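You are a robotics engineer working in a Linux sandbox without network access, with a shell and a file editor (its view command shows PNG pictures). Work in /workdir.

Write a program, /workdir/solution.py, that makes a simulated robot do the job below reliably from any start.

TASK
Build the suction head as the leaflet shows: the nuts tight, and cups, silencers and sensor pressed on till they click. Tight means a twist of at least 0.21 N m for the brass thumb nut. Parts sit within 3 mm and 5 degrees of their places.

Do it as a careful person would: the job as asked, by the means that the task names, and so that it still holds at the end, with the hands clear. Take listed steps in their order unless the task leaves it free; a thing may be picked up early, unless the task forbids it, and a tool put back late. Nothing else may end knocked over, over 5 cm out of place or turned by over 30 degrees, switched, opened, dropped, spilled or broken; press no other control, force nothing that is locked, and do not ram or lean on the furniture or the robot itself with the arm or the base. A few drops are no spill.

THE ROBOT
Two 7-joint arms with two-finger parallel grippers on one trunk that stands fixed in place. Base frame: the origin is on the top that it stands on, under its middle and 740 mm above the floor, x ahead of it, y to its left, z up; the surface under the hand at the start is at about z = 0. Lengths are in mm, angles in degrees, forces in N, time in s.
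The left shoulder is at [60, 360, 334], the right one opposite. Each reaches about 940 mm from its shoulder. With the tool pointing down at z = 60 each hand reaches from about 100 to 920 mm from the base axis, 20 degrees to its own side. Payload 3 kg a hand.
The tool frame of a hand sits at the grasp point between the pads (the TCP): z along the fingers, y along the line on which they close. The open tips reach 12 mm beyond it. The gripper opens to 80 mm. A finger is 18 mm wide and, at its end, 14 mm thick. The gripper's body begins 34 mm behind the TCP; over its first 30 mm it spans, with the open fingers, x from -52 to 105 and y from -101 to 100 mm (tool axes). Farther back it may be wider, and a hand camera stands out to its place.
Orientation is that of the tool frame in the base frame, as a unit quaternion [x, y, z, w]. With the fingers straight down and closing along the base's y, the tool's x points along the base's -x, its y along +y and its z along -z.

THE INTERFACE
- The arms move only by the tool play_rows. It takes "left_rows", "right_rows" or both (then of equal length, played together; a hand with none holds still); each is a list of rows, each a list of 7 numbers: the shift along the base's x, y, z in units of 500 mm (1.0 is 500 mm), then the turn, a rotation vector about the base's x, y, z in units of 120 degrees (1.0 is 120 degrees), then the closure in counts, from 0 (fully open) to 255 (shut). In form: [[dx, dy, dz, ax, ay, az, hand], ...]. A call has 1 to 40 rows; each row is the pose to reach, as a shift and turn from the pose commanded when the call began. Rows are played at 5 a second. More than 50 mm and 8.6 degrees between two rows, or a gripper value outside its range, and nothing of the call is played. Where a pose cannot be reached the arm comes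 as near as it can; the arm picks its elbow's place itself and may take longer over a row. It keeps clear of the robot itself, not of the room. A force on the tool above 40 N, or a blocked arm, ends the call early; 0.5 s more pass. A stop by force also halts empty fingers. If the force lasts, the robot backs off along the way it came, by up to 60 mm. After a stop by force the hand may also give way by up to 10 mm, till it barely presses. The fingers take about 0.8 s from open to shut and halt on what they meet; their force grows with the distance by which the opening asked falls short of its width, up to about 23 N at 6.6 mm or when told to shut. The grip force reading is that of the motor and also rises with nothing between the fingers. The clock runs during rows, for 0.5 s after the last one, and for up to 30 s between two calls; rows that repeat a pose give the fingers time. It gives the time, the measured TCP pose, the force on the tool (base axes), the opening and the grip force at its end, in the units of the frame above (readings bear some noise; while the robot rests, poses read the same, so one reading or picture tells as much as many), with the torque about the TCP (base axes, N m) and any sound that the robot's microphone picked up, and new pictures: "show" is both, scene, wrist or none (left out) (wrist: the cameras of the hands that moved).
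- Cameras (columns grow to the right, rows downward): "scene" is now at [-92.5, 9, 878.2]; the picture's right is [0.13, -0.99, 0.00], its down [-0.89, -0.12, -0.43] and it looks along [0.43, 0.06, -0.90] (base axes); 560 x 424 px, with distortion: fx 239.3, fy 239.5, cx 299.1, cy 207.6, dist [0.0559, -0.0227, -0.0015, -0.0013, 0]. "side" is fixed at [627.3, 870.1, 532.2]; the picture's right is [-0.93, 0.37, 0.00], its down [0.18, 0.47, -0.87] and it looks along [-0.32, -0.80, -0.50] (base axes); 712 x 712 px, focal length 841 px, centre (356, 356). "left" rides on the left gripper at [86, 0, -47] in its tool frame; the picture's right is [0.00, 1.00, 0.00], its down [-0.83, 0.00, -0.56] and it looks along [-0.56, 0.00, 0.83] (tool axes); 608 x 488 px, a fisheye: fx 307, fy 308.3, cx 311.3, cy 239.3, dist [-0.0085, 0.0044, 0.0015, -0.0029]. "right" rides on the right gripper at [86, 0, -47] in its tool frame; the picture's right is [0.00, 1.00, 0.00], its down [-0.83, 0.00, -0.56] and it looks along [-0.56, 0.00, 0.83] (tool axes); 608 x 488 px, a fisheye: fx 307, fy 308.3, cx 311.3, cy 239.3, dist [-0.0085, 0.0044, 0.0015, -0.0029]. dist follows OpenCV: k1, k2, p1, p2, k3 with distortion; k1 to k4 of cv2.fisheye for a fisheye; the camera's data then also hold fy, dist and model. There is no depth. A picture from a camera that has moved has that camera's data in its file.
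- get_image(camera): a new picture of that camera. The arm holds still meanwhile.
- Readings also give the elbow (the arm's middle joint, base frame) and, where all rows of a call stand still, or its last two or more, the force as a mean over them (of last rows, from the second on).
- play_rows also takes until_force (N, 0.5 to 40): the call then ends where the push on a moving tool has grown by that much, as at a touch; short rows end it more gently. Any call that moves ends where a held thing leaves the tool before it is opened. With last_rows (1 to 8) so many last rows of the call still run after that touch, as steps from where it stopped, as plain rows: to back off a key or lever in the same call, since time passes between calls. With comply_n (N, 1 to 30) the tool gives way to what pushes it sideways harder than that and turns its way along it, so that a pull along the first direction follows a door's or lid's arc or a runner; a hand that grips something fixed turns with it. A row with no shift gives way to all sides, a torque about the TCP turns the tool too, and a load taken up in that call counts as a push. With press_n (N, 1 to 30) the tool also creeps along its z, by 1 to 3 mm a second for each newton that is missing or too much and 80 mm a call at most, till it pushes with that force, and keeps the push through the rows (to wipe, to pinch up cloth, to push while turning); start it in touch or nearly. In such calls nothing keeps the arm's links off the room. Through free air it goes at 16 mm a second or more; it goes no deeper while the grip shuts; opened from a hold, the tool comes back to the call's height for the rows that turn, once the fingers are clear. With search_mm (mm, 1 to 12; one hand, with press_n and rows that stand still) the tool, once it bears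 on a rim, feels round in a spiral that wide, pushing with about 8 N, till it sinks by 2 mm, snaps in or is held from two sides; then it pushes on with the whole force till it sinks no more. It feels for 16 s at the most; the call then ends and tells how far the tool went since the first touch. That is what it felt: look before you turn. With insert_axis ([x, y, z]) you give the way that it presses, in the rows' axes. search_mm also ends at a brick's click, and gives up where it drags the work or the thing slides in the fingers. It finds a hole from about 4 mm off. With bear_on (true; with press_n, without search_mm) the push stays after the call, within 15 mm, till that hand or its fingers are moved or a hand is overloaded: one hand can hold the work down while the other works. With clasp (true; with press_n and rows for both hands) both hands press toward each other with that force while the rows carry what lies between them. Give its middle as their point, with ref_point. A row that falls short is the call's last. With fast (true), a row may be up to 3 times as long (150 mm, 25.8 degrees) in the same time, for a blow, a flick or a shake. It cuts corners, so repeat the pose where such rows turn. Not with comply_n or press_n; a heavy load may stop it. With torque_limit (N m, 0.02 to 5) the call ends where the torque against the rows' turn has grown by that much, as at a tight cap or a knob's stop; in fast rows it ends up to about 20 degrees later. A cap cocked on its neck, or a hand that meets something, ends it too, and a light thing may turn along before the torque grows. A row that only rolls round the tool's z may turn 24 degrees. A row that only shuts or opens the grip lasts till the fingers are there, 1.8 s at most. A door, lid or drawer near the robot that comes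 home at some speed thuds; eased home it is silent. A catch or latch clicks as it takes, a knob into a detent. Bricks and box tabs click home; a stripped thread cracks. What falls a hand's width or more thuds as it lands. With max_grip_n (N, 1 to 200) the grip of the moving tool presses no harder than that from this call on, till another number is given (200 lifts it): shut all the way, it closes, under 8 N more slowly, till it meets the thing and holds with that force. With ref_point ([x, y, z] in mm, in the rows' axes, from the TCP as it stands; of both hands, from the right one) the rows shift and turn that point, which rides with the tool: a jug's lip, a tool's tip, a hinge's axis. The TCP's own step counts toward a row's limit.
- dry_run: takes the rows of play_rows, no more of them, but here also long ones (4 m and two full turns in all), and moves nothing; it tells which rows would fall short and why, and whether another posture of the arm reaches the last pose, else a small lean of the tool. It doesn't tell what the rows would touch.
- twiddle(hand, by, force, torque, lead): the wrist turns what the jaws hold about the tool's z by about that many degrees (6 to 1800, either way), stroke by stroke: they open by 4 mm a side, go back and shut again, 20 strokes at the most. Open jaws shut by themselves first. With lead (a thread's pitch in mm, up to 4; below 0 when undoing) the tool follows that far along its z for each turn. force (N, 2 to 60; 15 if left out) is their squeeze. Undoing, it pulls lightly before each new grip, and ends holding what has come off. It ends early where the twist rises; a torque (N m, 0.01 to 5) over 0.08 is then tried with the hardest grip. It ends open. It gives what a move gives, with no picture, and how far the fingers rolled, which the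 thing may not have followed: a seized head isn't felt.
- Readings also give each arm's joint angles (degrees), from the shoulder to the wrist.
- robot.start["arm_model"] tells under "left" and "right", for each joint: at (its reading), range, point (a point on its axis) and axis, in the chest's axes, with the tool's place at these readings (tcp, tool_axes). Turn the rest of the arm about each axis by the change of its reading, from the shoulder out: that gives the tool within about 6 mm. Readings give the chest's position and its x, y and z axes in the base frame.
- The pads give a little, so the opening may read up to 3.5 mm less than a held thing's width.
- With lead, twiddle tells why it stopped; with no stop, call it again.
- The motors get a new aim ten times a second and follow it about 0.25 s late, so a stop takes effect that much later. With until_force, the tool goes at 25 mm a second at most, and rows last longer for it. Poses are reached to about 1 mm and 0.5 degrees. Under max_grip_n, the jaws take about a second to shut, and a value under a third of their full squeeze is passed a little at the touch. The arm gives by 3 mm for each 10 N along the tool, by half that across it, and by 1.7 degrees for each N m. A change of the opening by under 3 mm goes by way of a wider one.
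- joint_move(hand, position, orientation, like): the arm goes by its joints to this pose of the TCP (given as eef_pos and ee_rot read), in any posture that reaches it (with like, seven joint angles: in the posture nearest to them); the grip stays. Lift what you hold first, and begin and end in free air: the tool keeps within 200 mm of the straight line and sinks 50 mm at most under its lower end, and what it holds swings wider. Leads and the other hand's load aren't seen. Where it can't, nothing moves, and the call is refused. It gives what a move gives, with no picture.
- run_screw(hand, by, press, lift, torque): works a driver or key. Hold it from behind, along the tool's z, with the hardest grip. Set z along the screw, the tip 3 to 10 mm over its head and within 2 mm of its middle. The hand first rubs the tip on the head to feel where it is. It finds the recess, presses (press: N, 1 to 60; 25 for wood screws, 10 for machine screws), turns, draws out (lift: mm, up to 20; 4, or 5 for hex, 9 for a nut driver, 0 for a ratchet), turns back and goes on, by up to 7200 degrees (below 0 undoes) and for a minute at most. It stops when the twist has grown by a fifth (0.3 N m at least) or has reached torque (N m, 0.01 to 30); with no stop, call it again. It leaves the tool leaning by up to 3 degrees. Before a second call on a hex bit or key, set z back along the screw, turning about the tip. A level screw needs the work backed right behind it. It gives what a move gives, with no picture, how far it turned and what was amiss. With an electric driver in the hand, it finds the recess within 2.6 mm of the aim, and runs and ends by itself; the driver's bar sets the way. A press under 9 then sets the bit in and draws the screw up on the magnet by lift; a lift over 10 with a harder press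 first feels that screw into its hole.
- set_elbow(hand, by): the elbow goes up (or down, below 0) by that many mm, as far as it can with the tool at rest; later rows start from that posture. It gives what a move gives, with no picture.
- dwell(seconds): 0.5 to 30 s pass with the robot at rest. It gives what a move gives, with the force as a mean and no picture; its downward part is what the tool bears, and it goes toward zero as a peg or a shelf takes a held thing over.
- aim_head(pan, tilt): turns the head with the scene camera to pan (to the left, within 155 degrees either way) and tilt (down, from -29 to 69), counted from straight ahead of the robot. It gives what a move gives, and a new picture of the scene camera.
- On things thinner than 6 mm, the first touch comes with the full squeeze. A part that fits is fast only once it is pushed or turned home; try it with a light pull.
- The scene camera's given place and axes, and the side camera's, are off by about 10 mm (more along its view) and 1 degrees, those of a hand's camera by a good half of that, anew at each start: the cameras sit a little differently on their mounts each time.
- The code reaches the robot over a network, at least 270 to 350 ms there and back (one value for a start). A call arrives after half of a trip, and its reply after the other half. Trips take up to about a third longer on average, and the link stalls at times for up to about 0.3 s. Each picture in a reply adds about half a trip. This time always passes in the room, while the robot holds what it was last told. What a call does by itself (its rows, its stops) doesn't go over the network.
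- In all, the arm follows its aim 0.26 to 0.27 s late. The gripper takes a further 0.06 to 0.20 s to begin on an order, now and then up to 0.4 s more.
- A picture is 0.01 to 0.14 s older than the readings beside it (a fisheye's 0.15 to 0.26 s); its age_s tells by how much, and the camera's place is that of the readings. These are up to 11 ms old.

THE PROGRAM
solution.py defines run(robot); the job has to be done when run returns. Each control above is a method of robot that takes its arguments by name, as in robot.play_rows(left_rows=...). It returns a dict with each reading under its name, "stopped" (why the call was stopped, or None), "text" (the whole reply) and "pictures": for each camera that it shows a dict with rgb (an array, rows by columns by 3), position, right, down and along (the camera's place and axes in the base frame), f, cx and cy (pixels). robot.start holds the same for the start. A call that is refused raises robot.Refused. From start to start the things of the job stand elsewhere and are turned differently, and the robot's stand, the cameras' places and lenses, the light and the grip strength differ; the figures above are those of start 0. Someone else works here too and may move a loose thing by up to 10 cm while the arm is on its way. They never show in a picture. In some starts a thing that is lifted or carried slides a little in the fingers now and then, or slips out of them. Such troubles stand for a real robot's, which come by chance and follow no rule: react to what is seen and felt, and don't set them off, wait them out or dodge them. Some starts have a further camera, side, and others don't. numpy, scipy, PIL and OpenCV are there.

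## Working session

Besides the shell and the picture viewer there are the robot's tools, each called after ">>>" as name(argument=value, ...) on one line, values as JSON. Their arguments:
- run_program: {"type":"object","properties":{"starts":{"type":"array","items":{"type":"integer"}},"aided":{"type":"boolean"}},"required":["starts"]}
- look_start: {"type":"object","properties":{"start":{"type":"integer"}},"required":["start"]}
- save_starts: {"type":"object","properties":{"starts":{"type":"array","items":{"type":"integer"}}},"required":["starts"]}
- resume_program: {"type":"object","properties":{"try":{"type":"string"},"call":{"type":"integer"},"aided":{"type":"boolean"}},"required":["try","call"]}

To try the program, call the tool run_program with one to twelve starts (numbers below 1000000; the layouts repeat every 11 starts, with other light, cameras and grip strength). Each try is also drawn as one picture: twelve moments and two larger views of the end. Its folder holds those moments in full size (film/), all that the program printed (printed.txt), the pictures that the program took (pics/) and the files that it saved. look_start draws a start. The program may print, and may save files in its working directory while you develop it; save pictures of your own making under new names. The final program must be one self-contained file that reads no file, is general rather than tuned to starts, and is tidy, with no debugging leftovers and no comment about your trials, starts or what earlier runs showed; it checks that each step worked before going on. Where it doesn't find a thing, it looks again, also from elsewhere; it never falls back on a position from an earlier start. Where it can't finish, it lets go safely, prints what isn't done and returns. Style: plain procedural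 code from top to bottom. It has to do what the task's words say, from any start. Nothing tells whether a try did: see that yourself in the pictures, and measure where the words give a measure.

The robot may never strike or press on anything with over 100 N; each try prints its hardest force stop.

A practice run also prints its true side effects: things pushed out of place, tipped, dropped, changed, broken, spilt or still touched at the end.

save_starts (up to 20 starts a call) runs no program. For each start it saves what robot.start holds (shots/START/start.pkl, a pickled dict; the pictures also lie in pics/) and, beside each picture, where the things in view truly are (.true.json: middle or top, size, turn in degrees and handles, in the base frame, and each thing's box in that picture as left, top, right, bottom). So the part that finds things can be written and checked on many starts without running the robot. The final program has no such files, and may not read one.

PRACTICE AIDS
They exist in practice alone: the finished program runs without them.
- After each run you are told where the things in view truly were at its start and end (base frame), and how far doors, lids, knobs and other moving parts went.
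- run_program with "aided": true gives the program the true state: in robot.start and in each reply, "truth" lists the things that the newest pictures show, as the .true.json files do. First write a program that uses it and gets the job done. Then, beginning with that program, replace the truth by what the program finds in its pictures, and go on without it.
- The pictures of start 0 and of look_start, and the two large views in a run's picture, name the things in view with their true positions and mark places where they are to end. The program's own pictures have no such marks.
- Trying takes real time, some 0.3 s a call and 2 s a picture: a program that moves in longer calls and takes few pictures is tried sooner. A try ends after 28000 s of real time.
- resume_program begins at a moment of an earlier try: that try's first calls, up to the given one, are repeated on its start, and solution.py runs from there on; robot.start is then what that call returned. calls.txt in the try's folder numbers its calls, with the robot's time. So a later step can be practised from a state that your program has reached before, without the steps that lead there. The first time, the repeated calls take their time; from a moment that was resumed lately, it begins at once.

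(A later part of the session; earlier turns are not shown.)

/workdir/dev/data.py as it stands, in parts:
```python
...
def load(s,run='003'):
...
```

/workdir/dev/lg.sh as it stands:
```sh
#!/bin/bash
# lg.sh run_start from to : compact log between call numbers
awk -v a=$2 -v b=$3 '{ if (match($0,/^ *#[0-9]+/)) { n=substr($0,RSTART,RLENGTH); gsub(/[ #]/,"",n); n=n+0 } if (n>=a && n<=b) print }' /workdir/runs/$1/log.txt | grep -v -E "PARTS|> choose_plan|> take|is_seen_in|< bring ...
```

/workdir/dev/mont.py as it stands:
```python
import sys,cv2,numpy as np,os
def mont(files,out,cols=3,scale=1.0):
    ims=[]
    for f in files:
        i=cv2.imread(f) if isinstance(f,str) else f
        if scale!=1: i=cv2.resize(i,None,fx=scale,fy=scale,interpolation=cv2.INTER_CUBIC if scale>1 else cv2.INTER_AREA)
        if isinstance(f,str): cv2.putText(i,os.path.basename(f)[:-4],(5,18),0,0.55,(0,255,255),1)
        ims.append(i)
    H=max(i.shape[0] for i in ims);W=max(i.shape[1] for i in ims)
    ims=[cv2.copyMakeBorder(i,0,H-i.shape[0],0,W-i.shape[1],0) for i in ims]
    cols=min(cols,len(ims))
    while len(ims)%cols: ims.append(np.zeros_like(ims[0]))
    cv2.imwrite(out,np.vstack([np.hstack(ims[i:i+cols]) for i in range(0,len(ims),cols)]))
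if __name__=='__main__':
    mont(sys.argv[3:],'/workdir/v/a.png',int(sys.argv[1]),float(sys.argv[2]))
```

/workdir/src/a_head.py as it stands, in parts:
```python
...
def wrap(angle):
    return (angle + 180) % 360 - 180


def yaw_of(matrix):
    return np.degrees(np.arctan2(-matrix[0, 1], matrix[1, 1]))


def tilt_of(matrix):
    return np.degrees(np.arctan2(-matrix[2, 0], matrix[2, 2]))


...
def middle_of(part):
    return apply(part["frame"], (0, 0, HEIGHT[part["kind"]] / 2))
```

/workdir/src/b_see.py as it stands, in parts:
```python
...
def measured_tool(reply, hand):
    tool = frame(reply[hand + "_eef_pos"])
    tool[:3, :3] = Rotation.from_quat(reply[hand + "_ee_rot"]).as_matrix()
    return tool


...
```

```bash
cd /workdir; cat src/c_find.py; cat dev/lib.py dev/x_log.py dev/x_exp.py dev/q.py dev/dr.py
```

```text
# ---------------------------------------------------------------- finding the parts

def best_views(views, place, blockers, count):
    """The nearest views that have something around a place in sight."""
    around = np.asarray(place) + np.vstack([ring(0, 0, -6, 12, 4), ring(0, 0, 10, 12, 4)])
    worth = [in_sight(view, around, blockers).mean() / length(view["camera"][:3, 3] - place) for view in views]
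    return [views[index] for index in np.argsort(worth)[::-1][:count] if worth[index] > 0]


def ground_at(job, x, y, on_head=False):
    """The height of what a part would rest on: the table, a board, or the head that is being built."""
    floors = job["boards"]
    if on_head:
        floors = manifold_boxes(job["base"]) + [part_boxes("plate", seat["frame"])[0] for seat in job["filled"] if seat["kind"] == "plate"]
    return max([0] + [floor[0][2, 3] + floor[1][2] for floor in floors if distance_to(floor, (x, y, floor[0][2, 3])) < 0])


def fit_part(kind, views, blockers, start, ground, tilt, spans, rounds):
    def frame_of(numbers):
        return resting_frame(kind, numbers[0], numbers[1], ground, numbers[2], tilt)

    numbers, score = match(kind, views, blockers, frame_of, start, spans, rounds, kind != "silencer" or ground != MANIFOLD_TOP)
    return {"kind": kind, "frame": frame_of(numbers), "numbers": numbers, "ground": ground, "tilt": tilt, "score": score}


def refit(part, views, blockers, span, rounds):
    turn = span if part["kind"] == "plate" else 3 * span * (part["tilt"] % 180 > 0)
    return fit_part(part["kind"], views, blockers, part["numbers"], part["ground"], part["tilt"], (span, span, turn), rounds)


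def rings_at_foot(cartridge, views):
    """Whether the views show a lying cartridge's two dark rings at the end that was taken for its foot."""
    lead = 0
    for view in views:
        x, y, _ = local(cartridge["frame"], view["camera"][:3, 3])
        flank = apply(cartridge["frame"] @ frame(yaw=np.degrees(np.arctan2(y, x))), np.linspace((7.8, 0, 4), (7.8, 0, 38), 80))
        red = sample(view["rgb"], project(view, flank[None]))[0, :, 0] + 1.0
        dips = 1 - red / grey_closing(red, 11)
        lead += dips[:40].sum() - dips[40:].sum()
    return lead > 0


def fit_round_part(kind, views, blockers, place, ground):
    """The standing, upturned or lying part that best explains the views around a place."""
    x, y = place[:2]
    standing = fit_part(kind, views, blockers, (x, y, 0), ground, 0, (10, 10, 0), 3)
    trials = [fit_part(kind, views[:3], blockers, (x, y, 0), ground, 180, (10, 10, 0), 2)]
    for yaw, tilt in itertools.product(range(0, 360, 60), CUP_TILTS if kind == "cup" else (90,)):
        start = (*apply(frame((x, y, 0), yaw), (-19 * (kind == "sensor"), 0, 0))[:2], yaw)
        trials.append(fit_part(kind, views[:3], blockers, start, ground, tilt, (12, 12, 35), 2))
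    trials = [refit(trial, views, blockers, 4, 2) for trial in sorted(trials, key=lambda trial: -trial["score"])[:3]]
    best = max([standing] + trials, key=lambda trial: trial["score"] + 0.04 * (trial["tilt"] == 0))
    if kind == "cartridge" and best["tilt"] == 90 and not rings_at_foot(best, views):
        return fit_part(kind, views, blockers, best["numbers"] + (0, 0, 180), ground, 90, (2, 2, 4), 2)
    return best


def round_candidates(job, kind, views, blockers, middle, reach, lift):
    """Fits a part wherever the views show a patch of its colour and size."""
    level = lift + {"cartridge": 22, "silencer": 22, "nut": 12, "cup": 24, "sensor": 40}[kind]
    largest = {"cartridge": 900, "silencer": 1200, "nut": 900, "cup": 2800, "sensor": 550}[kind]
    spots, alike = [], [part_boxes(kind, thing["frame"])[0] for thing in job["parts"] + job["filled"] if thing["kind"] == kind]
    for view in views:
        places = blobs(view, kind, level, largest / 10, largest, alike + job["fittings"] * (kind == "nut" and lift > 0))
        places = places[(np.abs(places[:, :2] - middle).max(1) < reach) & (places[:, 0] > -50) & (places[:, 0] < 800)]
        places = places[~hidden(view["camera"][:3, 3], places, blockers + view["gripper"], -3)]
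        spots += [(*place, (view["camera"][2, 3] - level) / length(place - view["camera"][:3, 3]) ** 2) for place in places]
    spots, found = np.reshape(spots, (-1, 4)), []
    while len(spots) and len(found) < 12:
        near = length(spots[:, None, :2] - spots[:, :2]) < 16
        group = near[np.argmax(near @ spots[:, 3])]
        place = np.average(spots[group, :3], axis=0, weights=spots[group, 3] ** 2)
        spots = spots[~group]
        chosen = best_views(views, place, blockers, 5)
        known = any(length(middle_of(part)[:2] - place[:2]) < 25 and part["score"] > SURE for part in found)
        ground = max(ground_at(job, place[0], place[1], lift > 0), lift)
        borne = not lift or any(distance_to(solid, (place[0], place[1], lift)) < 15 for solid in manifold_boxes(job["base"]))
        if not known and borne and all(distance_to(solid, place) > 4 for solid in blockers + job["fittings"]):
            found.append(fit_round_part(kind, chosen, blockers, place, ground))
    return found


def plate_candidates(job, views, blockers, middle, reach):
    """Fits a side plate, on its foot and on its wall, wherever the views agree on edges that lie as a plate's do."""
    step, border = 2.5, 30
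    grid = table_grid(middle, reach, step)
    normals = np.radians(np.arange(12) * 15)
    level_edges, upright_edges = {}, 0
    for z in (3, 22, 33, 44, 62):
        points, edges, seen = grid + (0, 0, z), 0, 0.3
        for view in views:
            sight = points - view["camera"][:3, 3]
            shades = cv2.GaussianBlur(np.sqrt(sample(view["rgb"], project(view, points)).mean(2, dtype=np.float32) + 10), (0, 0), 0.6)
            slope = cv2.Sobel(shades, -1, 0, 1) + 1j * cv2.Sobel(shades, -1, 1, 0)
            doubled = slope ** 2 / (np.abs(slope) ** 2 + 4)
            weight = cv2.resize(in_sight(view, points[1::3, 1::3], blockers).astype(np.float32), shades.shape[::-1])
            weight = (weight > 0.9) * np.minimum(400 / length(sight), 1) ** 3
            if z not in (3, 62):
                outward = sight[..., 0] + 1j * sight[..., 1]
                doubled = -(doubled * np.exp(-2j * np.angle(outward))).real
                weight = weight * np.abs(outward) / length(sight)
            edges, seen = edges + weight * doubled, seen + weight
        if z in (3, 62):
            level_edges[z] = [np.pad(np.maximum((edges / seen * np.exp(-2j * normal)).real, 0).astype(np.float32), border)
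                              for normal in normals]
        else:
            upright_edges = upright_edges + np.pad(np.maximum(edges / seen, 0).astype(np.float32), border) / 3
    marks = ([(30, y, 62, 0) for y in range(-50, 51, 10)] + [(-32, y, 3, 0) for y in range(-48, 49, 16)]
             + [(x, y, 3, 90) for x in (-25, -10, 5, 20) for y in (56, -56)]
             + [(30, side * y, 33, 0) for y in (8, 18, 34, 44, 56) for side in (1, -1)])
    best, best_yaw = np.zeros(grid.shape[:2], np.float32), np.zeros(grid.shape[:2])
    for yaw in range(0, 360, 4):
        score = 0
        for x, y, z, normal in marks:
            row, column = np.rint(apply(frame(yaw=yaw), (x, y, 0))[:2] / step).astype(int) + border
            edges = level_edges[z][round((yaw + normal) / 15) % 12] if z in level_edges else upright_edges
            score = score + edges[row:row + best.shape[0], column:column + best.shape[1]]
        best_yaw[score > best] = yaw
        best = np.maximum(best, score)
    found = []
    for _ in range(8):
        peak = np.unravel_index(best.argmax(), best.shape)
        best[length(grid - grid[peak]) < 30] = 0
        chosen = best_views(views, apply(frame(grid[peak], best_yaw[peak]), (30, 0, 50)), blockers, 8)
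        for about_wall, tilt in itertools.product((frame(), frame((60, 0, 0), 180)), (0, 90)):
            matrix = frame(grid[peak], best_yaw[peak]) @ about_wall
            start, ground = (*matrix[:2, 3], yaw_of(matrix) + 2 * tilt), ground_at(job, matrix[0, 3], matrix[1, 3])
            found.append(fit_part("plate", chosen, blockers, start, ground, tilt, (6, 6, 4), 3))
    return found


def pale_candidates(job, kind, views, blockers):
    """Fits a silencer or a side plate wherever it may have fallen on the manifold, where neither stands out by its colour."""
    if kind == "silencer":
        return [fit_round_part(kind, views, blockers, apply(job["base"], (x, y, 0)), MANIFOLD_TOP)
                for x in range(-45, 46, 18) for y in range(-144, 145, 18)]
    starts = [(*apply(seat["frame"], (x, y, 0))[:2], yaw_of(seat["frame"]) + yaw) for seat in job["seats"] if seat["kind"] == kind
              for x in range(-24, 37, 12) for y in range(-36, 37, 12) for yaw in (-24, -12, 0, 12, 24)]
    trials = [fit_part(kind, views, blockers, start, MANIFOLD_TOP + rise, tilt, (6, 6, 6), 1)
              for start in starts for rise, tilt in ((0, 0), (13, 0), (0, 19), (0, 22))]
    return [refit(trial, views, blockers, 3, 2) for trial in sorted(trials, key=lambda trial: -trial["score"])[:10]]


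def still_needed(job, kind):
    return sum(seat["kind"] == kind for seat in job["seats"])


def sight_blockers(job):
    return job["fixed"] + [solid for seat in job["filled"] for solid in part_boxes(seat["kind"], seat["frame"])]


def grip_point(part):
    on_its_wall = part["kind"] == "plate" and part["tilt"] == 90
    return apply(part["frame"], (-24, 0, 2) if on_its_wall else GRIP_POINT[part["kind"]])


def least_score(part):
    return FOUND - 0.05 * (part["kind"] == "plate") + 0.05 * (part["tilt"] != 0) + 0.05 * (part["ground"] >= MANIFOLD_TOP)


def add_parts(job, kind, views, middle, reach, lift=0):
    """Adds what the views show of a kind, near a place, to the known loose parts."""
    blockers = sight_blockers(job)
    if kind == "plate":
        found = plate_candidates(job, views, blockers, middle, reach) if views and not lift else []
    else:
        found = round_candidates(job, kind, views, blockers, middle, reach, lift)
    if kind in ("silencer", "plate") and lift and length(middle - job["base"][:2, 3]) < 220:
        found += pale_candidates(job, kind, views, blockers)
    for part in sorted(found, key=lambda part: -part["score"]):
        known = [other for other in job["parts"] if other["kind"] == kind]
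        apart = all(length(grip_point(part) - grip_point(other)) > 15 and length(middle_of(part) - middle_of(other)) > 15
                    for other in known)
        free = all(distance_to(solid, grip_point(part) if kind == "plate" else middle_of(part)) > (1.5 if kind == "plate" else 5)
                   for solid in blockers)
        if apart and free and len(known) < still_needed(job, kind):
            job["parts" if part["score"] > least_score(part) else "doubtful"].append(part)


def missing_kinds(job):
    return [kind for kind in HEIGHT if sum(part["kind"] == kind for part in job["parts"]) < still_needed(job, kind)]


import glob,pickle,time,sys,os
for _f in sorted(glob.glob('/workdir/src/[a-y]_*.py')): exec(compile(open(_f).read(),_f,'exec'))
np.set_printoptions(suppress=True,precision=2,linewidth=200)
from mont import mont
TRUE={0:(365,0),1:(365,200),2:(315,50),3:(365,0),4:(365,100),5:(365,0),6:(315,-100),7:(365,0),8:(365,-100),9:(365,-100),10:(365,-200),11:(365,0)}
KIND={'slotted side plate':'plate','ejector cartridge':'cartridge','suction cup':'cup','brass thumb nut':'nut','silencer':'silencer','carton sensor':'sensor'}
def load3(s,mounts=None):
    L=pickle.load(open(f'/workdir/runs/003_start{s}/log.pkl','rb'));V=[];tr={}
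    for t,r in L:
        for h in HANDS:
            if h in r['pictures']: V.append(dict(make_view(r,h,np.zeros(6) if mounts is None else mounts[h]),tag=t))
        for x in r.get('truth',[]): tr[(x['name'],tuple(np.round(np.array(x['centre'])/5)))]=x
    return V,list(tr.values())
def draw(view,things,blockers=[],scale=1):
    im=cv2.resize(np.ascontiguousarray(view['rgb'][...,::-1]),None,fx=scale,fy=scale,interpolation=cv2.INTER_CUBIC)
    for k,m in things:
        p,_,s=outline(k,local(m,view['camera'][:3,3]));p=apply(m,p);ok=in_sight(view,p,blockers)
        for u,g in zip(project(view,p[ok]),s[ok]): cv2.circle(im,tuple(np.rint((u+.5)*scale-.5).astype(int)),1 if scale>1 else 0,(0,255,0) if g else (0,255,255),-1)
    return im
def crop(view,things,blockers=[],size=300,mm=45):
    k,m=things[0];c=apply(m,(0,0,HEIGHT[k]/2));u=project(view,c);r=(mm*2 if k=='plate' else mm)*view['f']/length(c-view['camera'][:3,3]);sc=size/2/r
    im=draw(view,things,blockers,sc);return cv2.getRectSubPix(im,(size,size),tuple(float(a) for a in u*sc))
SEN={1:(407,-228),2:(396,-18),3:(421,-440),4:(155,-91),5:(529,-139),6:(430,-430),7:(240,-58),8:(262,-163),9:(532,-261),10:(458,-294),11:(232,-252)}
def arm_models(st):
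    return {h:{"at":np.array(m["at"]),"low":np.array(m["range"])[:,0],"high":np.array(m["range"])[:,1],"points":np.array(m["point"])+st["chest position"],"axes":np.array(m["axis"]),"tool":measured_tool(st,h)} for h,m in st["arm_model"].items()}
def mkpart(k,x,y,g=0,yaw=0,tilt=0): return dict(kind=k,frame=resting_frame(k,x,y,g,yaw,tilt),numbers=np.array([x,y,yaw]),ground=g,tilt=tilt,score=1)
def load_run(d):
    """calls with their pictures, and the job at or before each call"""
    d='/workdir/runs/'+d;C=pickle.load(open(d+'/calls.pkl','rb'))
    jobs={int(f[-7:-4]) if f[-8]=='b' else int(f[-8:-4]):pickle.load(open(f,'rb')) for f in glob.glob(d+'/job*.pkl')}
    mounts=jobs[min(jobs)]['mounts'];V=[]
    files={h:sorted(glob.glob(d+'/pics/*_%s.png'%h),key=lambda f:int(os.path.basename(f).split('_')[0])) for h in HANDS}
    for n,name,kw,r in C:
        if name!='get_image' and name!='dry_run': last=r
        for h in HANDS:
            if h in r['pictures']:
                f=files[h].pop(0);r['pictures'][h]['rgb']=np.ascontiguousarray(cv2.imread(f)[...,::-1])
                V.append(dict(make_view(dict(last,pictures=r['pictures']),h,mounts[h]),n=n,file=f,truth=r.get('truth'),opening=last[h+'_opening']))
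    return C,jobs,V
import pickle as _pk, time as _tm, traceback as _tb
_L={'calls':[],'n':0,'job':None,'depth':0}
def _say(*a): print(*a,file=open('log.txt','a'))
def _s(x):
    if isinstance(x,dict):
        if 'robot' in x: return ''
        if 'kind' in x and 'frame' in x: return '%s@%s%s%s'%(x['kind'],np.round(middle_of(x),1).tolist(),' t%d'%x['tilt'] if x.get('tilt') else '',' s%.2f'%x['score'] if 'score' in x else '')
        if 'approach' in x: return 'plan(%s %s grip %s end %s)'%(x['hand'],'seat' if x['seat'] else 'table',np.round(x['grip']['pose'],1).tolist(),np.round(x['finish'][0],1).tolist())
        if 'held' in x: return 'grip(held %s)'%np.round(x['held'][:3,3],1).tolist()
        return ''
    if isinstance(x,np.ndarray): return str(np.round(x,1).tolist()) if x.size<8 else ''
    if isinstance(x,(float,np.floating)): return '%.2f'%x
    if isinstance(x,(tuple,list)): return '('+' '.join(_s(y) for y in x[:8])+')'
    return str(x)
class _Proxy:
    def __init__(s,r): s.r=r; s.start=r.start; s.Refused=r.Refused; s.keep('start',{},r.start)
    def keep(s,name,kw,r):
        q={k:v for k,v in r.items() if k not in('pictures','text')}; q['pictures']={c:{k:v for k,v in p.items() if k!='rgb'} for c,p in r.get('pictures',{}).items()}
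        _L['calls'].append((_L['n'],name,kw,q))
    def __getattr__(s,name):
        def f(**kw):
            _L['n']+=1
            try: r=getattr(s.r,name)(**kw)
            except s.Refused as e: _say('  '*_L['depth']+'#%d'%_L['n'],name,'REFUSED',e); raise
            s.keep(name,kw,r); h='left' if 'left_rows' in kw else 'right'
            o={k:v for k,v in kw.items() if not k.endswith('_rows') and k not in('show','insert_axis')}
            if name=='play_rows':
                T=measured_tool(r,h)
                _say('  '*_L['depth']+'#%d t%.0f'%(_L['n'],r['time_s']),h[0],len(kw[h+'_rows']),o or '',r[h+'_eef_pos'],'%.1f %.1f'%(yaw_of(T),wrap(tilt_of(T)-180)),'op',r[h+'_opening'],'F',r[h+'_ft_force'],'M%.2f'%r[h+'_moment'][2] if abs(r[h+'_moment'][2])>0.09 else '',(r['stopped'] or '')[11:70],r.get('heard',''),r.get('the %s tool went since the first touch'%h,''),'PIC' if r['pictures'] else '')
            elif name=='joint_move': _say('  '*_L['depth']+'#%d'%_L['n'],name,kw['hand'],r[kw['hand']+'_eef_pos'],r[kw['hand']+'_joint angles'],r['stopped'])
            elif name=='dry_run' and 'every' not in r['text']: _say('  '*_L['depth']+'#%d'%_L['n'],r['text'][:200])
            return r
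        return f
def _trace(name):
    g=globals()[name]
    def f(*a,**k):
        if a and isinstance(a[0],dict) and 'robot' in a[0] and _L['job'] is None: _L['job']=a[0]
        if name=='bring': _pk.dump({k:({q:w for q,w in v.items() if q!='pictures'} if k=='reply' else v) for k,v in a[0].items() if k!='robot'},open('job%03d.pkl'%_L['n'],'wb'))
        _say('  '*_L['depth']+'>',name,*[_s(x) for x in a]); _L['depth']+=1; t=_tm.process_time()
        try: r=g(*a,**k)
        finally: _L['depth']-=1
        _say('  '*_L['depth']+'<',name,_s(r),'cpu %.1f'%(_tm.process_time()-t) if _tm.process_time()-t>1 else '',_s(a[1]) if name=='take' else '')
        if name in('survey','look_again','search_everywhere'): _say('  '*_L['depth']+'PARTS',[_s(p) for p in a[0]['parts']],'missing',missing_kinds(a[0]))
        if name=='survey' and r: _say('BASE',a[0]['base'][:3,3],yaw_of(a[0]['base']),a[0]['mounts'])
        if name=='is_seen_in': _say('  '*_L['depth']+'SEAT',a[2]['kind'],_s(match(a[2]['kind'],[a[1]],sight_blockers(a[0]),lambda n:a[2]['frame']@frame(n),(0,0,0),(1,1,1),2)))
        return r
    globals()[name]=f
for _n in 'survey look_again search_everywhere choose_plan take set_down put_aside press_in start_thread tighten twist_nut gap_under_nut seen_in_seat put_in make_room is_upturned bring resists_pull seen_in_hand nudge inspect'.split():
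    if _n in globals(): _trace(_n)
_run=run
def run(robot):
    try: _run(_Proxy(robot))
    except BaseException: _say(_tb.format_exc()); raise
    finally: _pk.dump(_L['calls'],open('calls.pkl','wb'))
def _load(robot,path):
    job=_pk.load(open(path,'rb')); job.update(robot=robot,reply=robot.start); return job
_sd=set_down
def set_down(job,hand,*a):
    play(job,show='wrist',**{hand+'_rows':[[0,0,0,0,0,0,255]]}); return _sd(job,hand,*a)
def _run(robot):
    job=_load(robot,'/workdir/runs/022_start116/job078.pkl')
    for k in ['plate']*9+['sensor']*5:
        parts=[p for p in job['parts'] if p['kind']==k]
        if parts: bring(job,parts[0],None)
from lib import *
d,n,kind=sys.argv[1:4]
job=pickle.load(open(f'../runs/{d}/job{n}.pkl','rb'));job['fixed']=stand_boxes()+manifold_boxes(job['base'])+job['fixed'][-2:]
part=[p for p in job['parts'] if p['kind']==kind][0];solids=obstacles(job,part)
print(middle_of(part),part['tilt'],[ (p['kind'],middle_of(p).round().tolist()) for p in job['parts'] if length(middle_of(p)-middle_of(part))<200])
G=clear_grips(part,grips_on(part),solids)
for p in sorted({g['pose'][4] for g in G}): print(p,sorted({int(g['pose'][3]) for g in G if g['pose'][4]==p}),'L',sorted({int(g['pose'][3]) for g in G if g['pose'][4]==p and awkwardness('left',g['pose'])<999}))
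t=time.time()
for plan in itertools.islice(plans(job,part,job['seats'][0],grips_on(part)),40):
    print(plan['hand'][0],round(plan['cost']),plan['grip']['pose'][3:].round(),end='; ')
from lib import *
import re
d,a,b=sys.argv[1],int(sys.argv[2]),int(sys.argv[3]);c=[float(x) for x in sys.argv[4:7]]
C=pickle.load(open('/workdir/runs/%s/calls.pkl'%d,'rb'))
L={int(m.group(1)):m.group(2) for l in open('/workdir/runs/%s/log.txt'%d) for m in [re.match(r' *#(\d+) \w+ hand would fall short: (.*)',l)] if m}
for n,name,kw,r in C:
    if name=='dry_run' and a<=n<=b:
        h=list(kw)[0][:-5];T=measured_tool(last,h);P=[]
        for row in kw[h+'_rows']:
            M=T.copy();M[:3,3]+=np.array(row[:3])*500;M[:3,:3]=Rotation.from_rotvec(np.array(row[3:6])*120,degrees=True).as_matrix()@T[:3,:3];P.append(np.array([*M[:3,3],yaw_of(M),wrap(tilt_of(M)-180)]))
        g=int(np.argmin([length(p[:3]-c) for p in P]));t=L.get(n,'OK');m=re.match(r'row ([\d ]*)\(row \d+: (.*?); short by (\S+) mm and (\S+) deg.{0,6}(.{0,2})',t)
        print(h[0],'%d/%d'%tuple(P[g][3:].round()),*(('%+d'%(int(m.group(1).split()[0])-g-1),m.group(2)[-4:],m.group(3)[:-2],m.group(5)) if m else [t[:12]]),end=' | ')
    elif name not in('get_image','dry_run'): last=r
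```

```bash
cd /workdir/dev; ls ../runs/026_start227 | tr '\n' ' '; grep -n "would fall short" ../runs/026_start227/log.txt | sed -n 1,60p | cut -c1-260 | tail -52 | head -30
```

```text
calls.pkl calls.txt film film.png job013.pkl job023.pkl job041.pkl job054.pkl job063.pkl job073.pkl job092.pkl job105.pkl job120.pkl job127.pkl job138.pkl job152.pkl job164.pkl job179.pkl job190.pkl job200.pkl job214.pkl job227.pkl job237.pkl job255.pkl job261.pkl job267.pkl job275.pkl job281.pkl job287.pkl job293.pkl job299.pkl job305.pkl job313.pkl job319.pkl job325.pkl job331.pkl job337.pkl job343.pkl job349.pkl job355.pkl job361.pkl job367.pkl job378.pkl job389.pkl job439.pkl job450.pkl job499.pkl job512.pkl job561.pkl job571.pkl job620.pkl job632.pkl job681.pkl job696.pkl job709.pkl job722.pkl job733.pkl job747.pkl job756.pkl log.txt pics printed.txt solution.py 787:    #399 right hand would fall short: row 15, 16, 17, 18, 19, 20, 21, 22 (row 15: the arm would meet the robot's body; short by 38.0 mm and 0.0 degrees; another posture of the arm reaches the last pose)
788:    #400 left hand would fall short: row 24, 25, 26, 27, 28, 29, 30 (row 24: the arm would meet the robot's body; short by 69.0 mm and 13.0 degrees; no clear posture reaches the last pose from here; it does wi
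789:    #401 left hand would fall short: row 11, 12, 13, 14, 15, 28, 29, 30, 31, 32, 33 (row 11: the arm would meet the robot's body; short by 10.0 mm and 0.0 degrees; no clear posture reaches the last pose from h
790:    #402 left hand would fall short: row 10, 11, 12, 13, 14, 15, 16, 17, 18, 26, 27, 28, 29, 30, 31 (row 10: the arm would meet the robot's body; short by 9.0 mm and 2.0 degrees; no clear posture reaches the l
791:    #403 right hand would fall short: row 15, 16, 17, 18, 19, 20, 21 (row 15: the arm would meet the robot's body; short by 48.0 mm and 0.0 degrees; another posture of the arm reaches the last pose)
792:    #404 left hand would fall short: row 10, 11, 12, 13, 14, 15, 16, 17, 18, 19, 25, 26, 27, 28, 29, 30, 31, 32 (row 10: the arm would meet the robot's body; short by 5.0 mm and 1.0 degrees; no clear posture r
793:    #405 left hand would fall short: row 24, 25, 26, 27, 28 (row 24: the arm would meet the robot's body; short by 50.0 mm and 1.0 degrees; no clear posture reaches the last pose from here; it does with the to
794:    #406 left hand would fall short: row 25, 26, 27, 28, 29, 30 (row 25: the arm would meet the robot's body; short by 24.0 mm and 3.0 degrees; no clear posture reaches the last pose from here; it does with th
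795:    #407 right hand would fall short: row 14, 15, 16, 17, 18, 19, 20, 21, 22 (row 14: the arm would meet the robot's body; short by 16.0 mm and 0.0 degrees; another posture of the arm reaches the last pose)
796:    #408 right hand would fall short: row 14, 15, 16, 17, 18, 19, 20, 21, 22, 23, 24, 25 (row 14: the arm would meet the robot's body; short by 51.0 mm and 0.0 degrees; no clear posture reaches the last pose f
797:    #409 right hand would fall short: row 11, 12, 13, 14, 15, 16, 17, 18, 19, 20, 21, 22, 23, 24, 25, 26, 27, 28, 29, 30, 31 (row 11: the arm would meet the other arm; short by 23.0 mm and 17.0 degrees; no cle
798:    #410 right hand would fall short: row 10, 11, 12, 13, 14, 15, 16, 17, 18, 19, 20, 21, 22, 23, 24, 25, 26, 27, 28, 29 (row 10: the arm would meet the other arm; short by 5.0 mm and 4.0 degrees; no clear pos
799:    #411 right hand would fall short: row 14, 15, 16, 17, 18, 19, 20, 21, 22, 23, 24, 25, 26, 27 (row 14: the arm would meet the robot's body; short by 89.0 mm and 0.0 degrees; another posture of the arm reach
800:    #412 left hand would fall short: row 12, 13, 26, 27 (row 12: the arm would meet the robot's body; short by 5.0 mm and 0.0 degrees; another posture of the arm reaches the last pose)
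801:    #413 left hand would fall short: row 11, 12, 13, 14, 15, 25, 26, 27, 28, 29, 30 (row 11: the arm would meet the robot's body; short by 11.0 mm and 3.0 degrees; no clear posture reaches the last pose from h
802:    #414 left hand would fall short: row 12, 13, 25, 26, 27, 28, 29, 30 (row 12: the arm would meet the robot's body; short by 9.0 mm and 0.0 degrees; no clear posture reaches the last pose from here; it does 
803:    #415 right hand would fall short: row 10, 11, 12, 13, 14, 15, 16, 17, 18, 19, 20, 21, 22, 23, 24, 25, 26, 27, 28, 29, 30, 31, 32 (row 10: the arm would meet the other arm; short by 33.0 mm and 26.0 degrees
804:    #416 right hand would fall short: row 11, 12, 13, 14, 15, 16, 17, 18, 19, 20, 21, 22, 23, 24, 25, 26, 27, 28, 29, 30, 31, 32 (row 11: the arm would meet the other arm; short by 24.0 mm and 18.0 degrees; no
805:    #417 right hand would fall short: row 13, 14, 15, 16, 17, 18, 19, 20, 21 (row 13: the arm would meet the other arm; short by 13.0 mm and 1.0 degrees; another posture of the arm reaches the last pose)
806:    #418 right hand would fall short: row 13, 14, 15, 16, 17, 18, 19, 20, 21 (row 13: the arm would meet the other arm; short by 13.0 mm and 1.0 degrees; another posture of the arm reaches the last pose)
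807:    #419 right hand would fall short: row 13, 14, 15, 16, 17, 18, 19, 20, 21 (row 13: the arm would meet the other arm; short by 13.0 mm and 1.0 degrees; another posture of the arm reaches the last pose)
808:    #420 right hand would fall short: row 13, 14, 15, 16, 17, 18, 19, 20, 21 (row 13: the arm would meet the other arm; short by 13.0 mm and 1.0 degrees; another posture of the arm reaches the last pose)
809:    #421 right hand would fall short: row 13, 14, 15, 16, 17, 18, 19, 20, 21, 22 (row 13: the arm would meet the other arm; short by 61.0 mm and 3.0 degrees; another posture of the arm reaches the last pose)
810:    #422 right hand would fall short: row 13, 14, 15, 16, 17, 18, 19, 20, 21, 22 (row 13: the arm would meet the other arm; short by 61.0 mm and 3.0 degrees; another posture of the arm reaches the last pose)
811:    #423 right hand would fall short: row 13, 14, 15, 16, 17, 18, 19, 20, 21, 22 (row 13: the arm would meet the other arm; short by 60.0 mm and 3.0 degrees; another posture of the arm reaches the last pose)
812:    #424 right hand would fall short: row 13, 14, 15, 16, 17, 18, 19, 20, 21, 22, 23, 24, 25 (row 13: the arm would meet the other arm; short by 60.0 mm and 3.0 degrees; another posture of the arm reaches the 
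813:    #425 left hand would fall short: row 24, 26, 27, 28, 29, 30, 31 (row 24: the arm would meet the robot's body; short by 48.0 mm and 10.0 degrees; no clear posture reaches the last pose from here; it does wi
814:    #426 left hand would fall short: row 11, 12, 13, 14, 15, 16, 24, 26, 27, 28, 29, 30, 31 (row 11: the arm would meet the robot's body; short by 25.0 mm and 0.0 degrees; no clear posture reaches the last pos
815:    #427 left hand would fall short: row 24, 25, 26, 27, 28, 29, 30 (row 24: the arm would meet the robot's body; short by 69.0 mm and 13.0 degrees; no clear posture reaches the last pose from here; it does wi
816:    #428 left hand would fall short: row 10, 11, 12, 13, 14, 15, 16, 17, 18, 19, 27, 28, 29, 30, 31, 32, 33 (row 10: the arm would meet the robot's body; short by 13.0 mm and 4.0 degrees; no clear posture reac
```

```bash
cd /workdir/dev; ls ../runs/022_start117 | tr '\n' ' '; ls ../runs/022_start117/film; ls ../shots | head -30
```

```text
calls.pkl calls.txt film film.png job013.pkl job024.pkl job037.pkl job048.pkl job061.pkl job075.pkl job086.pkl job099.pkl job110.pkl job242.pkl job304.pkl job314.pkl job372.pkl job382.pkl job444.pkl job458.pkl job471.pkl job483.pkl job496.pkl job520.pkl job532.pkl job560.pkl job588.pkl log.txt pics printed.txt solution.py 00_0s.png
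01_43s.png
02_105s.png
03_158s.png
04_229s.png
05_327s.png
06_471s.png
07_650s.png
08_898s.png
09_1060s.png
10_1240s.png
11_1420s.png
0
1
10
11
12
13
14
15
16
17
18
19
2
3
4
5
6
7
8
9
```

```bash
cd /workdir/dev; cat > t28.py <<'E'
from lib import *
d,n=sys.argv[1],int(sys.argv[2])
C=pickle.load(open('/workdir/runs/%s/calls.pkl'%d,'rb'))
for m,name,kw,r in C:
    if name=='dry_run' and m in [int(x) for x in sys.argv[2:]]:
        h=list(kw)[0][:-5];T=measured_tool(last,h);print(m,h,last[h+'_joint angles'])
        for i,row in enumerate(kw[h+'_rows']):
            M=T.copy();M[:3,3]+=np.array(row[:3])*500;M[:3,:3]=Rotation.from_rotvec(np.array(row[3:6])*120,degrees=True).as_matrix()@T[:3,:3];print(i+1,np.array([*M[:3,3],yaw_of(M),wrap(tilt_of(M)-180)]).round().astype(int).tolist(),end='; ')
        print()
    elif name not in('get_image','dry_run'): last=r
E
python t28.py 026_start227 400 405 406; python -c "
from lib import *
job=pickle.load(open('../runs/026_start227/job389.pkl','rb'))
print([(p['kind'],middle_of(p).round().tolist(),p['tilt']) for p in job['parts']])
print(job['base'][:3,3],yaw_of(job['base']))
"; ls ../shots/7/pics
```

```text
400 left [-11.1, -7.6, -19.8, 127.6, -7.1, 84.2, -7.8]
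1 [353, 534, 281, 19, 29]; 2 [360, 478, 235, 12, 36]; 3 [343, 408, 205, 2, 40]; 4 [321, 337, 184, -11, 43]; 5 [290, 276, 169, -26, 45]; 6 [248, 227, 156, -40, 47]; 7 [197, 193, 144, -55, 49]; 8 [143, 177, 131, -69, 51]; 9 [88, 182, 114, -83, 53]; 10 [65, 193, 103, -90, 55]; 11 [65, 193, 62, -90, 55]; 12 [65, 234, 33, -90, 55]; 13 [65, 234, 53, -90, 55]; 14 [65, 234, 86, -90, 55]; 15 [65, 234, 104, -90, 55]; 16 [65, 234, 123, -90, 55]; 17 [130, 224, 123, -86, 55]; 18 [195, 234, 123, -90, 55]; 19 [199, 190, 123, -104, 55]; 20 [200, 139, 123, -118, 55]; 21 [200, 84, 123, -132, 55]; 22 [195, 34, 123, -145, 55]; 23 [195, -32, 123, -159, 55]; 24 [195, -103, 123, -173, 55]; 25 [156, -140, 123, -180, 55]; 26 [156, -140, 103, 180, 55]; 27 [156, -140, 63, 180, 55]; 28 [156, -140, 33, 180, 55]; 29 [115, -140, 62, 180, 55]; 30 [115, -140, 112, 180, 55]; 
405 left [-11.1, -7.6, -19.8, 127.6, -7.1, 84.2, -7.8]
1 [378, 562, 295, 20, 27]; 2 [365, 510, 255, 18, 33]; 3 [352, 444, 220, 12, 38]; 4 [333, 373, 194, 2, 42]; 5 [305, 305, 174, -11, 45]; 6 [264, 248, 159, -26, 47]; 7 [216, 208, 146, -40, 49]; 8 [160, 186, 132, -54, 51]; 9 [103, 185, 115, -68, 53]; 10 [76, 195, 103, -75, 55]; 11 [76, 195, 62, -75, 55]; 12 [66, 234, 33, -75, 55]; 13 [66, 234, 69, -75, 55]; 14 [66, 234, 132, -75, 55]; 15 [95, 214, 191, -68, 55]; 16 [223, 158, 249, -61, 55]; 17 [348, 113, 315, -72, 55]; 18 [380, 100, 330, -96, 55]; 19 [380, 100, 330, -124, 55]; 20 [380, 100, 330, -152, 55]; 21 [380, 100, 330, -180, 55]; 22 [290, 4, 269, 178, 55]; 23 [200, -92, 208, 178, 55]; 24 [156, -140, 155, 180, 55]; 25 [156, -140, 63, 180, 55]; 26 [156, -140, 33, 180, 55]; 27 [115, -140, 62, 180, 55]; 28 [115, -140, 112, 180, 55]; 
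406 left [-11.1, -7.6, -19.8, 127.6, -7.1, 84.2, -7.8]
1 [353, 534, 280, 19, 28]; 2 [359, 479, 234, 12, 34]; 3 [341, 410, 203, 2, 38]; 4 [319, 338, 181, -11, 40]; 5 [288, 278, 166, -25, 42]; 6 [246, 230, 153, -40, 44]; 7 [196, 196, 141, -55, 45]; 8 [141, 180, 128, -69, 47]; 9 [89, 185, 111, -83, 49]; 10 [65, 196, 100, -90, 50]; 11 [65, 196, 65, -90, 50]; 12 [65, 234, 33, -90, 50]; 13 [65, 234, 53, -90, 50]; 14 [65, 234, 86, -90, 50]; 15 [65, 234, 105, -90, 50]; 16 [65, 234, 123, -90, 50]; 17 [130, 224, 123, -86, 50]; 18 [195, 234, 123, -90, 50]; 19 [199, 190, 123, -104, 50]; 20 [200, 139, 123, -118, 50]; 21 [200, 85, 123, -132, 50]; 22 [195, 34, 123, -146, 50]; 23 [195, -32, 123, -159, 50]; 24 [195, -103, 123, -173, 50]; 25 [156, -140, 123, 180, 50]; 26 [156, -140, 103, 180, 50]; 27 [156, -140, 63, 180, 50]; 28 [156, -140, 33, 180, 50]; 29 [118, -140, 65, 180, 50]; 30 [118, -140, 115, 180, 50]; 
[('nut', [138.0, 5.0, 8.0], 0), ('nut', [220.0, 17.0, 8.0], 0), ('nut', [207.0, -437.0, 8.0], 0), ('cup', [436.0, 236.0, 16.0], 0), ('cup', [192.0, 102.0, 16.0], 0), ('cup', [473.0, 173.0, 16.0], 0), ('cup', [65.0, 238.0, 16.0], 0), ('sensor', [240.0, -58.0, 22.0], 0), ('nut', [412.0, 202.0, 8.0], 0)]
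[364.97   0.05   0.  ] -0.012082248018009384
000_left.json
000_left.png
000_left.true.json
000_right.json
000_right.png
000_right.true.json
000_scene.json
000_scene.png
000_scene.true.json
000_side.json
000_side.png
000_side.true.json
```

View /workdir/runs/022_start117/film/00_0s.png

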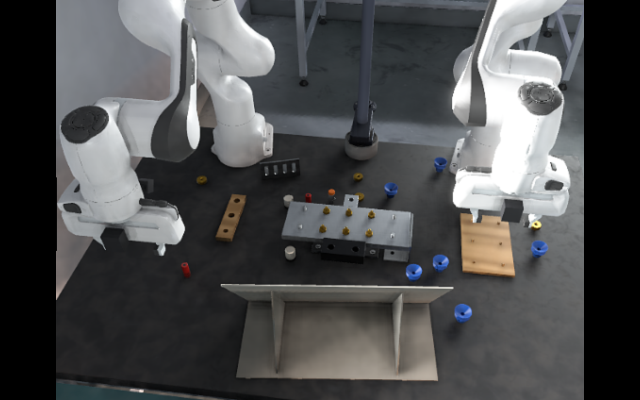

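```bash
cd /workdir/dev; cat lb.sh; cat cr.py; ./lb.sh 026_start227 236 268 50; python cr.py 026_start227 238 268 413 202 8 45
```

```text
#!/bin/bash
# brief log: decisions and abnormal calls only
./lg.sh $1 $2 $3 140 | grep -E "> bring|< choose|< take|> look_again|DROP|< put_in|> put_aside|FORCE|limit|snap|pop|thud|seen_in_seat \(|< is_up.*True| [lr] 2 \[" | sed -E 's/ (cartridge|silencer|plate|nut|cup|sensor)@\[[^]]*\]$//; s/ F \[[^]]*\] $//; s/choose_plan plan//' | head -${4:-45}
"""cr.py run from to x y z [mm] : crops around a place, with the job's parts drawn in the second row"""
from lib import *
def crop_at(view,c,things=[],size=300,mm=45):
    c=np.array(c,float);u=project(view,c);r=mm*view['f']/length(c-view['camera'][:3,3]);sc=size/2/r
    im=cv2.getRectSubPix(draw(view,things,[],sc),(size,size),tuple(float(a) for a in u*sc))
    cv2.putText(im,'#%d'%view['n'],(4,14),0,0.5,(0,255,255),1);return im
if __name__=='__main__':
    d,a,b=sys.argv[1],int(sys.argv[2]),int(sys.argv[3]);c=[float(x) for x in sys.argv[4:7]];mm=float(sys.argv[7]) if len(sys.argv)>7 else 45
    C,J,V=load_run(d);V=[v for v in V if a<=v['n']<=b][:6]
    j=J[min([n for n in J if n>=b] or [max(J)])]
    th=[(p['kind'],p['frame']) for p in j['parts'] if length(middle_of(p)-c)<mm]
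    mont([crop_at(v,c,[],mm=mm) for v in V]+([crop_at(v,c,th,mm=mm) for v in V] if th else []),'/workdir/v/a.png',len(V))
    for t in (V[-1]['truth'] or []):
        if length(np.array(t['centre'])-c)<mm: print({k:v for k,v in t.items() if k!='box'})
#236 t731 l 2 [542.1 403.4 18.9] 59.9 30.0 op 36.4
> bring nut@[539.6 399.2 8.0] s0.68
< (left seat grip [539.6 399.2 20.0 30.0 0.0] end [333.0 116.1 82.0 -50.0 0.0]) 
#242 t745 l 2 [539.7 398.8 23.7] 29.9 -0.3 op 25.4
#243 t747 l 2 [539.7 398.8 23.6] 29.9 -0.3 op 43.5
#245 t749 l 2 [540.1 399.7 20.4] 30.4 -0.0 op 25.6
< take grip(held [0.2 0.0 20.4]) nut@[540.1 399.4 8.0] s0.68
DROP nut 20 17
#247 t756 l 2 [366.2 115.9 111.0] -49.5 0.0 op 0.0
#248 t757 l 2 [366.2 115.9 111.0] -49.5 0.0 op 35.0
> seen_in_seat () nut@[333.0 116.1 70.0] 10
< seen_in_seat (0.00 3.50) 
> seen_in_seat ( ) nut@[333.0 116.1 70.0] 10
< seen_in_seat (0.02 8.00) 
> look_again
< put_in None 
> bring nut@[412.9 202.5 8.0] s0.69
< (left table grip [414.5 205.1 19.5 240.0 -20.0] end [538.5 402.7 19.5 300.0 -20.0]) 
> look_again nut@[409.8 211.7 8.0] s0.69
< take None nut@[409.8 211.7 8.0] s0.69
> bring nut@[412.3 202.4 8.0] s0.62
< (left table grip [413.8 205.1 19.5 240.0 -20.0] end [538.5 402.7 19.5 300.0 -20.0]) 
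> look_again nut@[409.8 211.9 8.0] s0.62
< take None nut@[409.8 211.9 8.0] s0.62
> bring nut@[412.6 202.5 8.0] s0.63
{'name': 'suction cup', 'centre': [436.0, 237.0, 17.0], 'size': [38.0, 38.0, 33.0], 'yaw': 158.0, 'tilt': 0, 'foot_top_z': [0.0, 33.0]}
{'name': 'brass thumb nut', 'centre': [413.0, 203.0, 8.0], 'size': [28.0, 28.0, 16.0], 'yaw': 152.0, 'tilt': 0, 'foot_top_z': [0.0, 16.0]}
```

View /workdir/v/a.png

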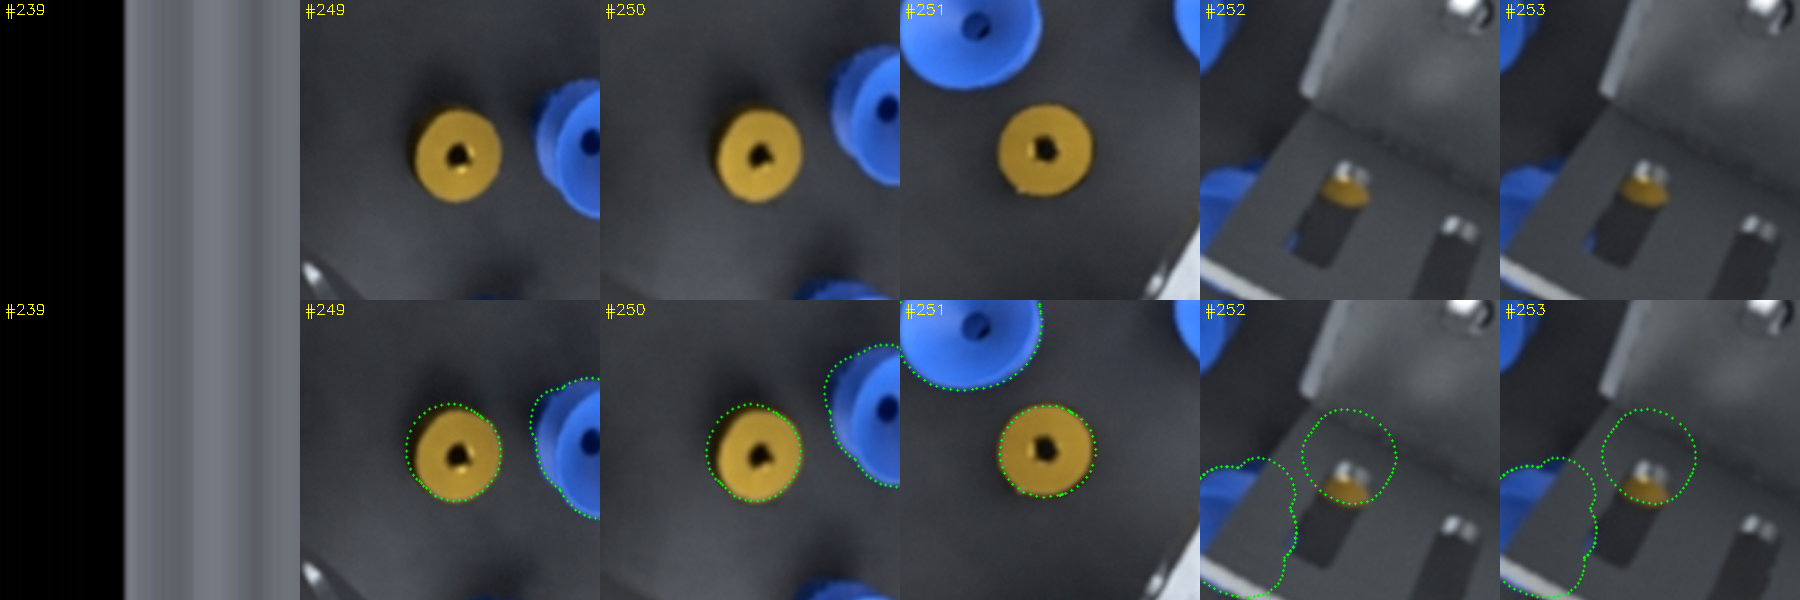

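```bash
cd /workdir/dev; cat lg.sh; for s in 220 222 226 228 229 230; do echo == $s; grep -n "bring plate.*t90" ../runs/026_start$s/log.txt | head -3; done; awk '/bring plate.*t90/{c++} c==1' ../runs/026_start220/log.txt | head -42 | cut -c1-220
```

```text
#!/bin/bash
# lg.sh run_start from to : compact log between call numbers
awk -v a=$2 -v b=$3 '{ if (match($0,/^ *#[0-9]+/)) { n=substr($0,RSTART,RLENGTH); gsub(/[ #]/,"",n); n=n+0 } if (n>=a && n<=b) print }' /workdir/runs/$1/log.txt | grep -v -E "PARTS|> choose_plan|> take|is_seen_in|< bring True|> resists" | sed -E "s/ \((left|right) hand\)//; s/the force on the tool changed by[a-z ;]*/FORCE /; s/it sank and bears again[a-z ,;]*/SANK /; s/the torque grew by[a-z ,;]*/TORQUE /; s/'until_force'/uf/; s/'torque_limit'/tl/; s/'press_n'/p/; s/'search_mm'/s/; s/^ +//; s/, / /g; s/ +/ /g" | cut -c1-${4:-170}
== 220
== 222
== 226
== 228
== 229
== 230
```

```bash
cd /workdir/dev; for s in 220 222 226 228 229 230; do echo == $s; grep -n -A2 "bring  *plate.*t90" ../runs/026_start$s/log.txt | grep "bring" | head -4| cut -c1-120; done; awk '/bring +plate.*t90/{c++} c==1' ../runs/026_start220/log.txt | head -42 | cut -c1-200
```

```text
== 220
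210:> bring  plate@[259.4, 225.6, 32.0] t90 s0.59 plate@[364.6, 127.9, 89.0]
232:> bring  plate@[572.0, -305.9, 32.0] t90 s0.60 plate@[364.6, 127.9, 89.0]
257:> bring  plate@[559.6, -387.0, 32.0] t90 s0.54 plate@[364.6, 127.9, 89.0]
276:> bring  plate@[559.1, -399.8, 32.0] t90 s0.60 plate@[364.6, 127.9, 89.0]
== 222
333:> bring  plate@[350.9, -194.1, 32.0] t90 s0.61 plate@[314.7, -77.8, 89.0]
354:> bring  plate@[348.0, -190.5, 32.0] t90 s0.58 plate@[314.7, -77.8, 89.0]
379:> bring  plate@[545.1, -235.4, 32.0] t90 s0.58 plate@[314.7, -77.8, 89.0]
405:> bring  plate@[544.8, -257.8, 32.0] t90 s0.60 plate@[314.7, -77.8, 89.0]
== 226
478:> bring  plate@[437.9, -320.9, 32.0] t90 s0.64 plate@[314.8, -228.3, 89.0]
503:> bring  plate@[413.9, -595.6, 32.0] t90 s0.62 plate@[314.8, -228.3, 89.0]
530:> bring  plate@[403.5, -634.0, 32.0] t90 s0.60 plate@[314.8, -228.3, 89.0]
556:> bring  plate@[402.4, -613.9, 32.0] t90 s0.60 plate@[314.8, -228.3, 89.0]
== 228
400:> bring  plate@[498.1, 105.7, 32.0] t90 s0.64 plate@[364.9, 27.8, 89.0]
425:> bring  plate@[520.2, 152.0, 32.0] t90 s0.54 plate@[364.9, 27.8, 89.0]
451:> bring  plate@[471.3, 100.8, 32.0] t90 s0.58 plate@[364.9, 27.8, 89.0]
475:> bring  plate@[512.6, 115.7, 32.0] t90 s0.61 plate@[364.9, 27.8, 89.0]
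== 229
345:> bring  plate@[345.6, 150.4, 32.0] t90 s0.58 plate@[364.9, 27.8, 89.0]
371:> bring  plate@[543.4, 386.9, 32.0] t90 s0.57 plate@[364.9, 27.8, 89.0]
396:> bring  plate@[654.9, 374.2, 32.0] t90 s0.58 plate@[364.9, 27.8, 89.0]
420:> bring  plate@[544.0, 386.7, 32.0] t90 s0.57 plate@[364.9, 27.8, 89.0]
== 230
303:> bring  plate@[393.6, -415.9, 32.0] t90 s0.56 plate@[364.9, -328.3, 89.0]
330:> bring  plate@[481.7, -633.9, 32.0] t90 s0.55 plate@[364.9, -328.3, 89.0]
355:> bring  plate@[462.1, -653.8, 32.0] t90 s0.54 plate@[364.9, -328.3, 89.0]
381:> bring  plate@[438.0, -674.0, 32.0] t90 s0.57 plate@[364.9, -328.3, 89.0]
> bring  plate@[259.4, 225.6, 32.0] t90 s0.59 plate@[364.6, 127.9, 89.0]
  > choose_plan  plate@[259.4, 225.6, 32.0] t90 s0.59 plate@[364.6, 127.9, 89.0]
  < choose_plan plan(right table grip [284.0, 210.4, 56.0, 58.2, 0.0] end [560.0, -314.6, 56.0, 0.0, 0.0])  
  > take  plate@[259.4, 225.6, 32.0] t90 s0.59 plan(right table grip [284.0, 210.4, 56.0, 58.2, 0.0] end [560.0, -314.6, 56.0, 0.0, 0.0])
    #127 t406 r 10  [283.4, 209.8, 105.0] 58.4 0.3 op 20.0 F [-0.5, -0.5, 0.3]     PIC
    #128 t408 r 7 {'until_force': 4} [284.8, 212.4, 80.5] 58.4 0.3 op 20.0 F [0.5, 0.2, -1.1]     
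    #129 t410 r 7 {'until_force': 4} [283.5, 211.7, 55.6] 57.9 -0.5 op 20.0 F [0.4, 0.5, -0.4]     
    #130 t412 r 1 {'until_force': 4} [284.2, 211.0, 57.0] 58.4 0.3 op 20.0 F [-0.6, -0.3, 0.1]     
    #131 t413 r 1 {'until_force': 4} [282.7, 210.6, 55.4] 57.9 -0.1 op 20.0 F [-0.9, 0.2, 0.0]     
    #132 t414 r 2  [284.0, 210.6, 55.4] 58.0 0.1 op 4.1 F [0.0, 0.1, 0.8]     
  < take grip(held [-0.3, -2.0, 23.4])  plate@[259.2, 226.2, 32.0] t90 s0.59
  #133 t422 r 34  [559.3, -315.1, 87.2] 0.1 -0.1 op 0.0 F [0.3, 0.2, -0.2]  row 34 (right hand): the held thing left the tool; the comm thud  
  > put_aside  right plate grip(held [-0.3, -2.0, 23.4])
    > look_again  plate@[559.3, -315.1, 31.0]
      #134 t424 r 7  [534.9, -313.9, 177.4] 0.0 9.3 op 79.6 F [-0.2, -0.3, -0.7]     PIC
      #135 t428 r 15  [559.8, -292.3, 176.8] -90.1 9.5 op 79.6 F [-0.5, -0.5, 0.1]     PIC
      #136 t434 r 24  [560.1, -337.9, 176.7] 83.6 9.3 op 79.6 F [0.0, -1.0, 0.6]     
      #137 t436 r 3  [559.1, -338.8, 176.3] 89.7 9.4 op 79.6 F [1.2, 0.2, 0.3]     PIC
    < look_again None cpu 1.2 
    PARTS ['silencer@[80.3, -92.1, 16.5] s0.64', 'nut@[288.3, 514.5, 8.0] s0.66', 'nut@[149.7, 260.2, 8.0] s0.62', 'nut@[74.9, -198.2, 8.0] s0.61', 'nut@[197.9, -16.9, 8.0] s0.61', 'cup@[367.4, 241.7,
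  < put_aside None cpu 1.2 
< bring True cpu 1.7 
```

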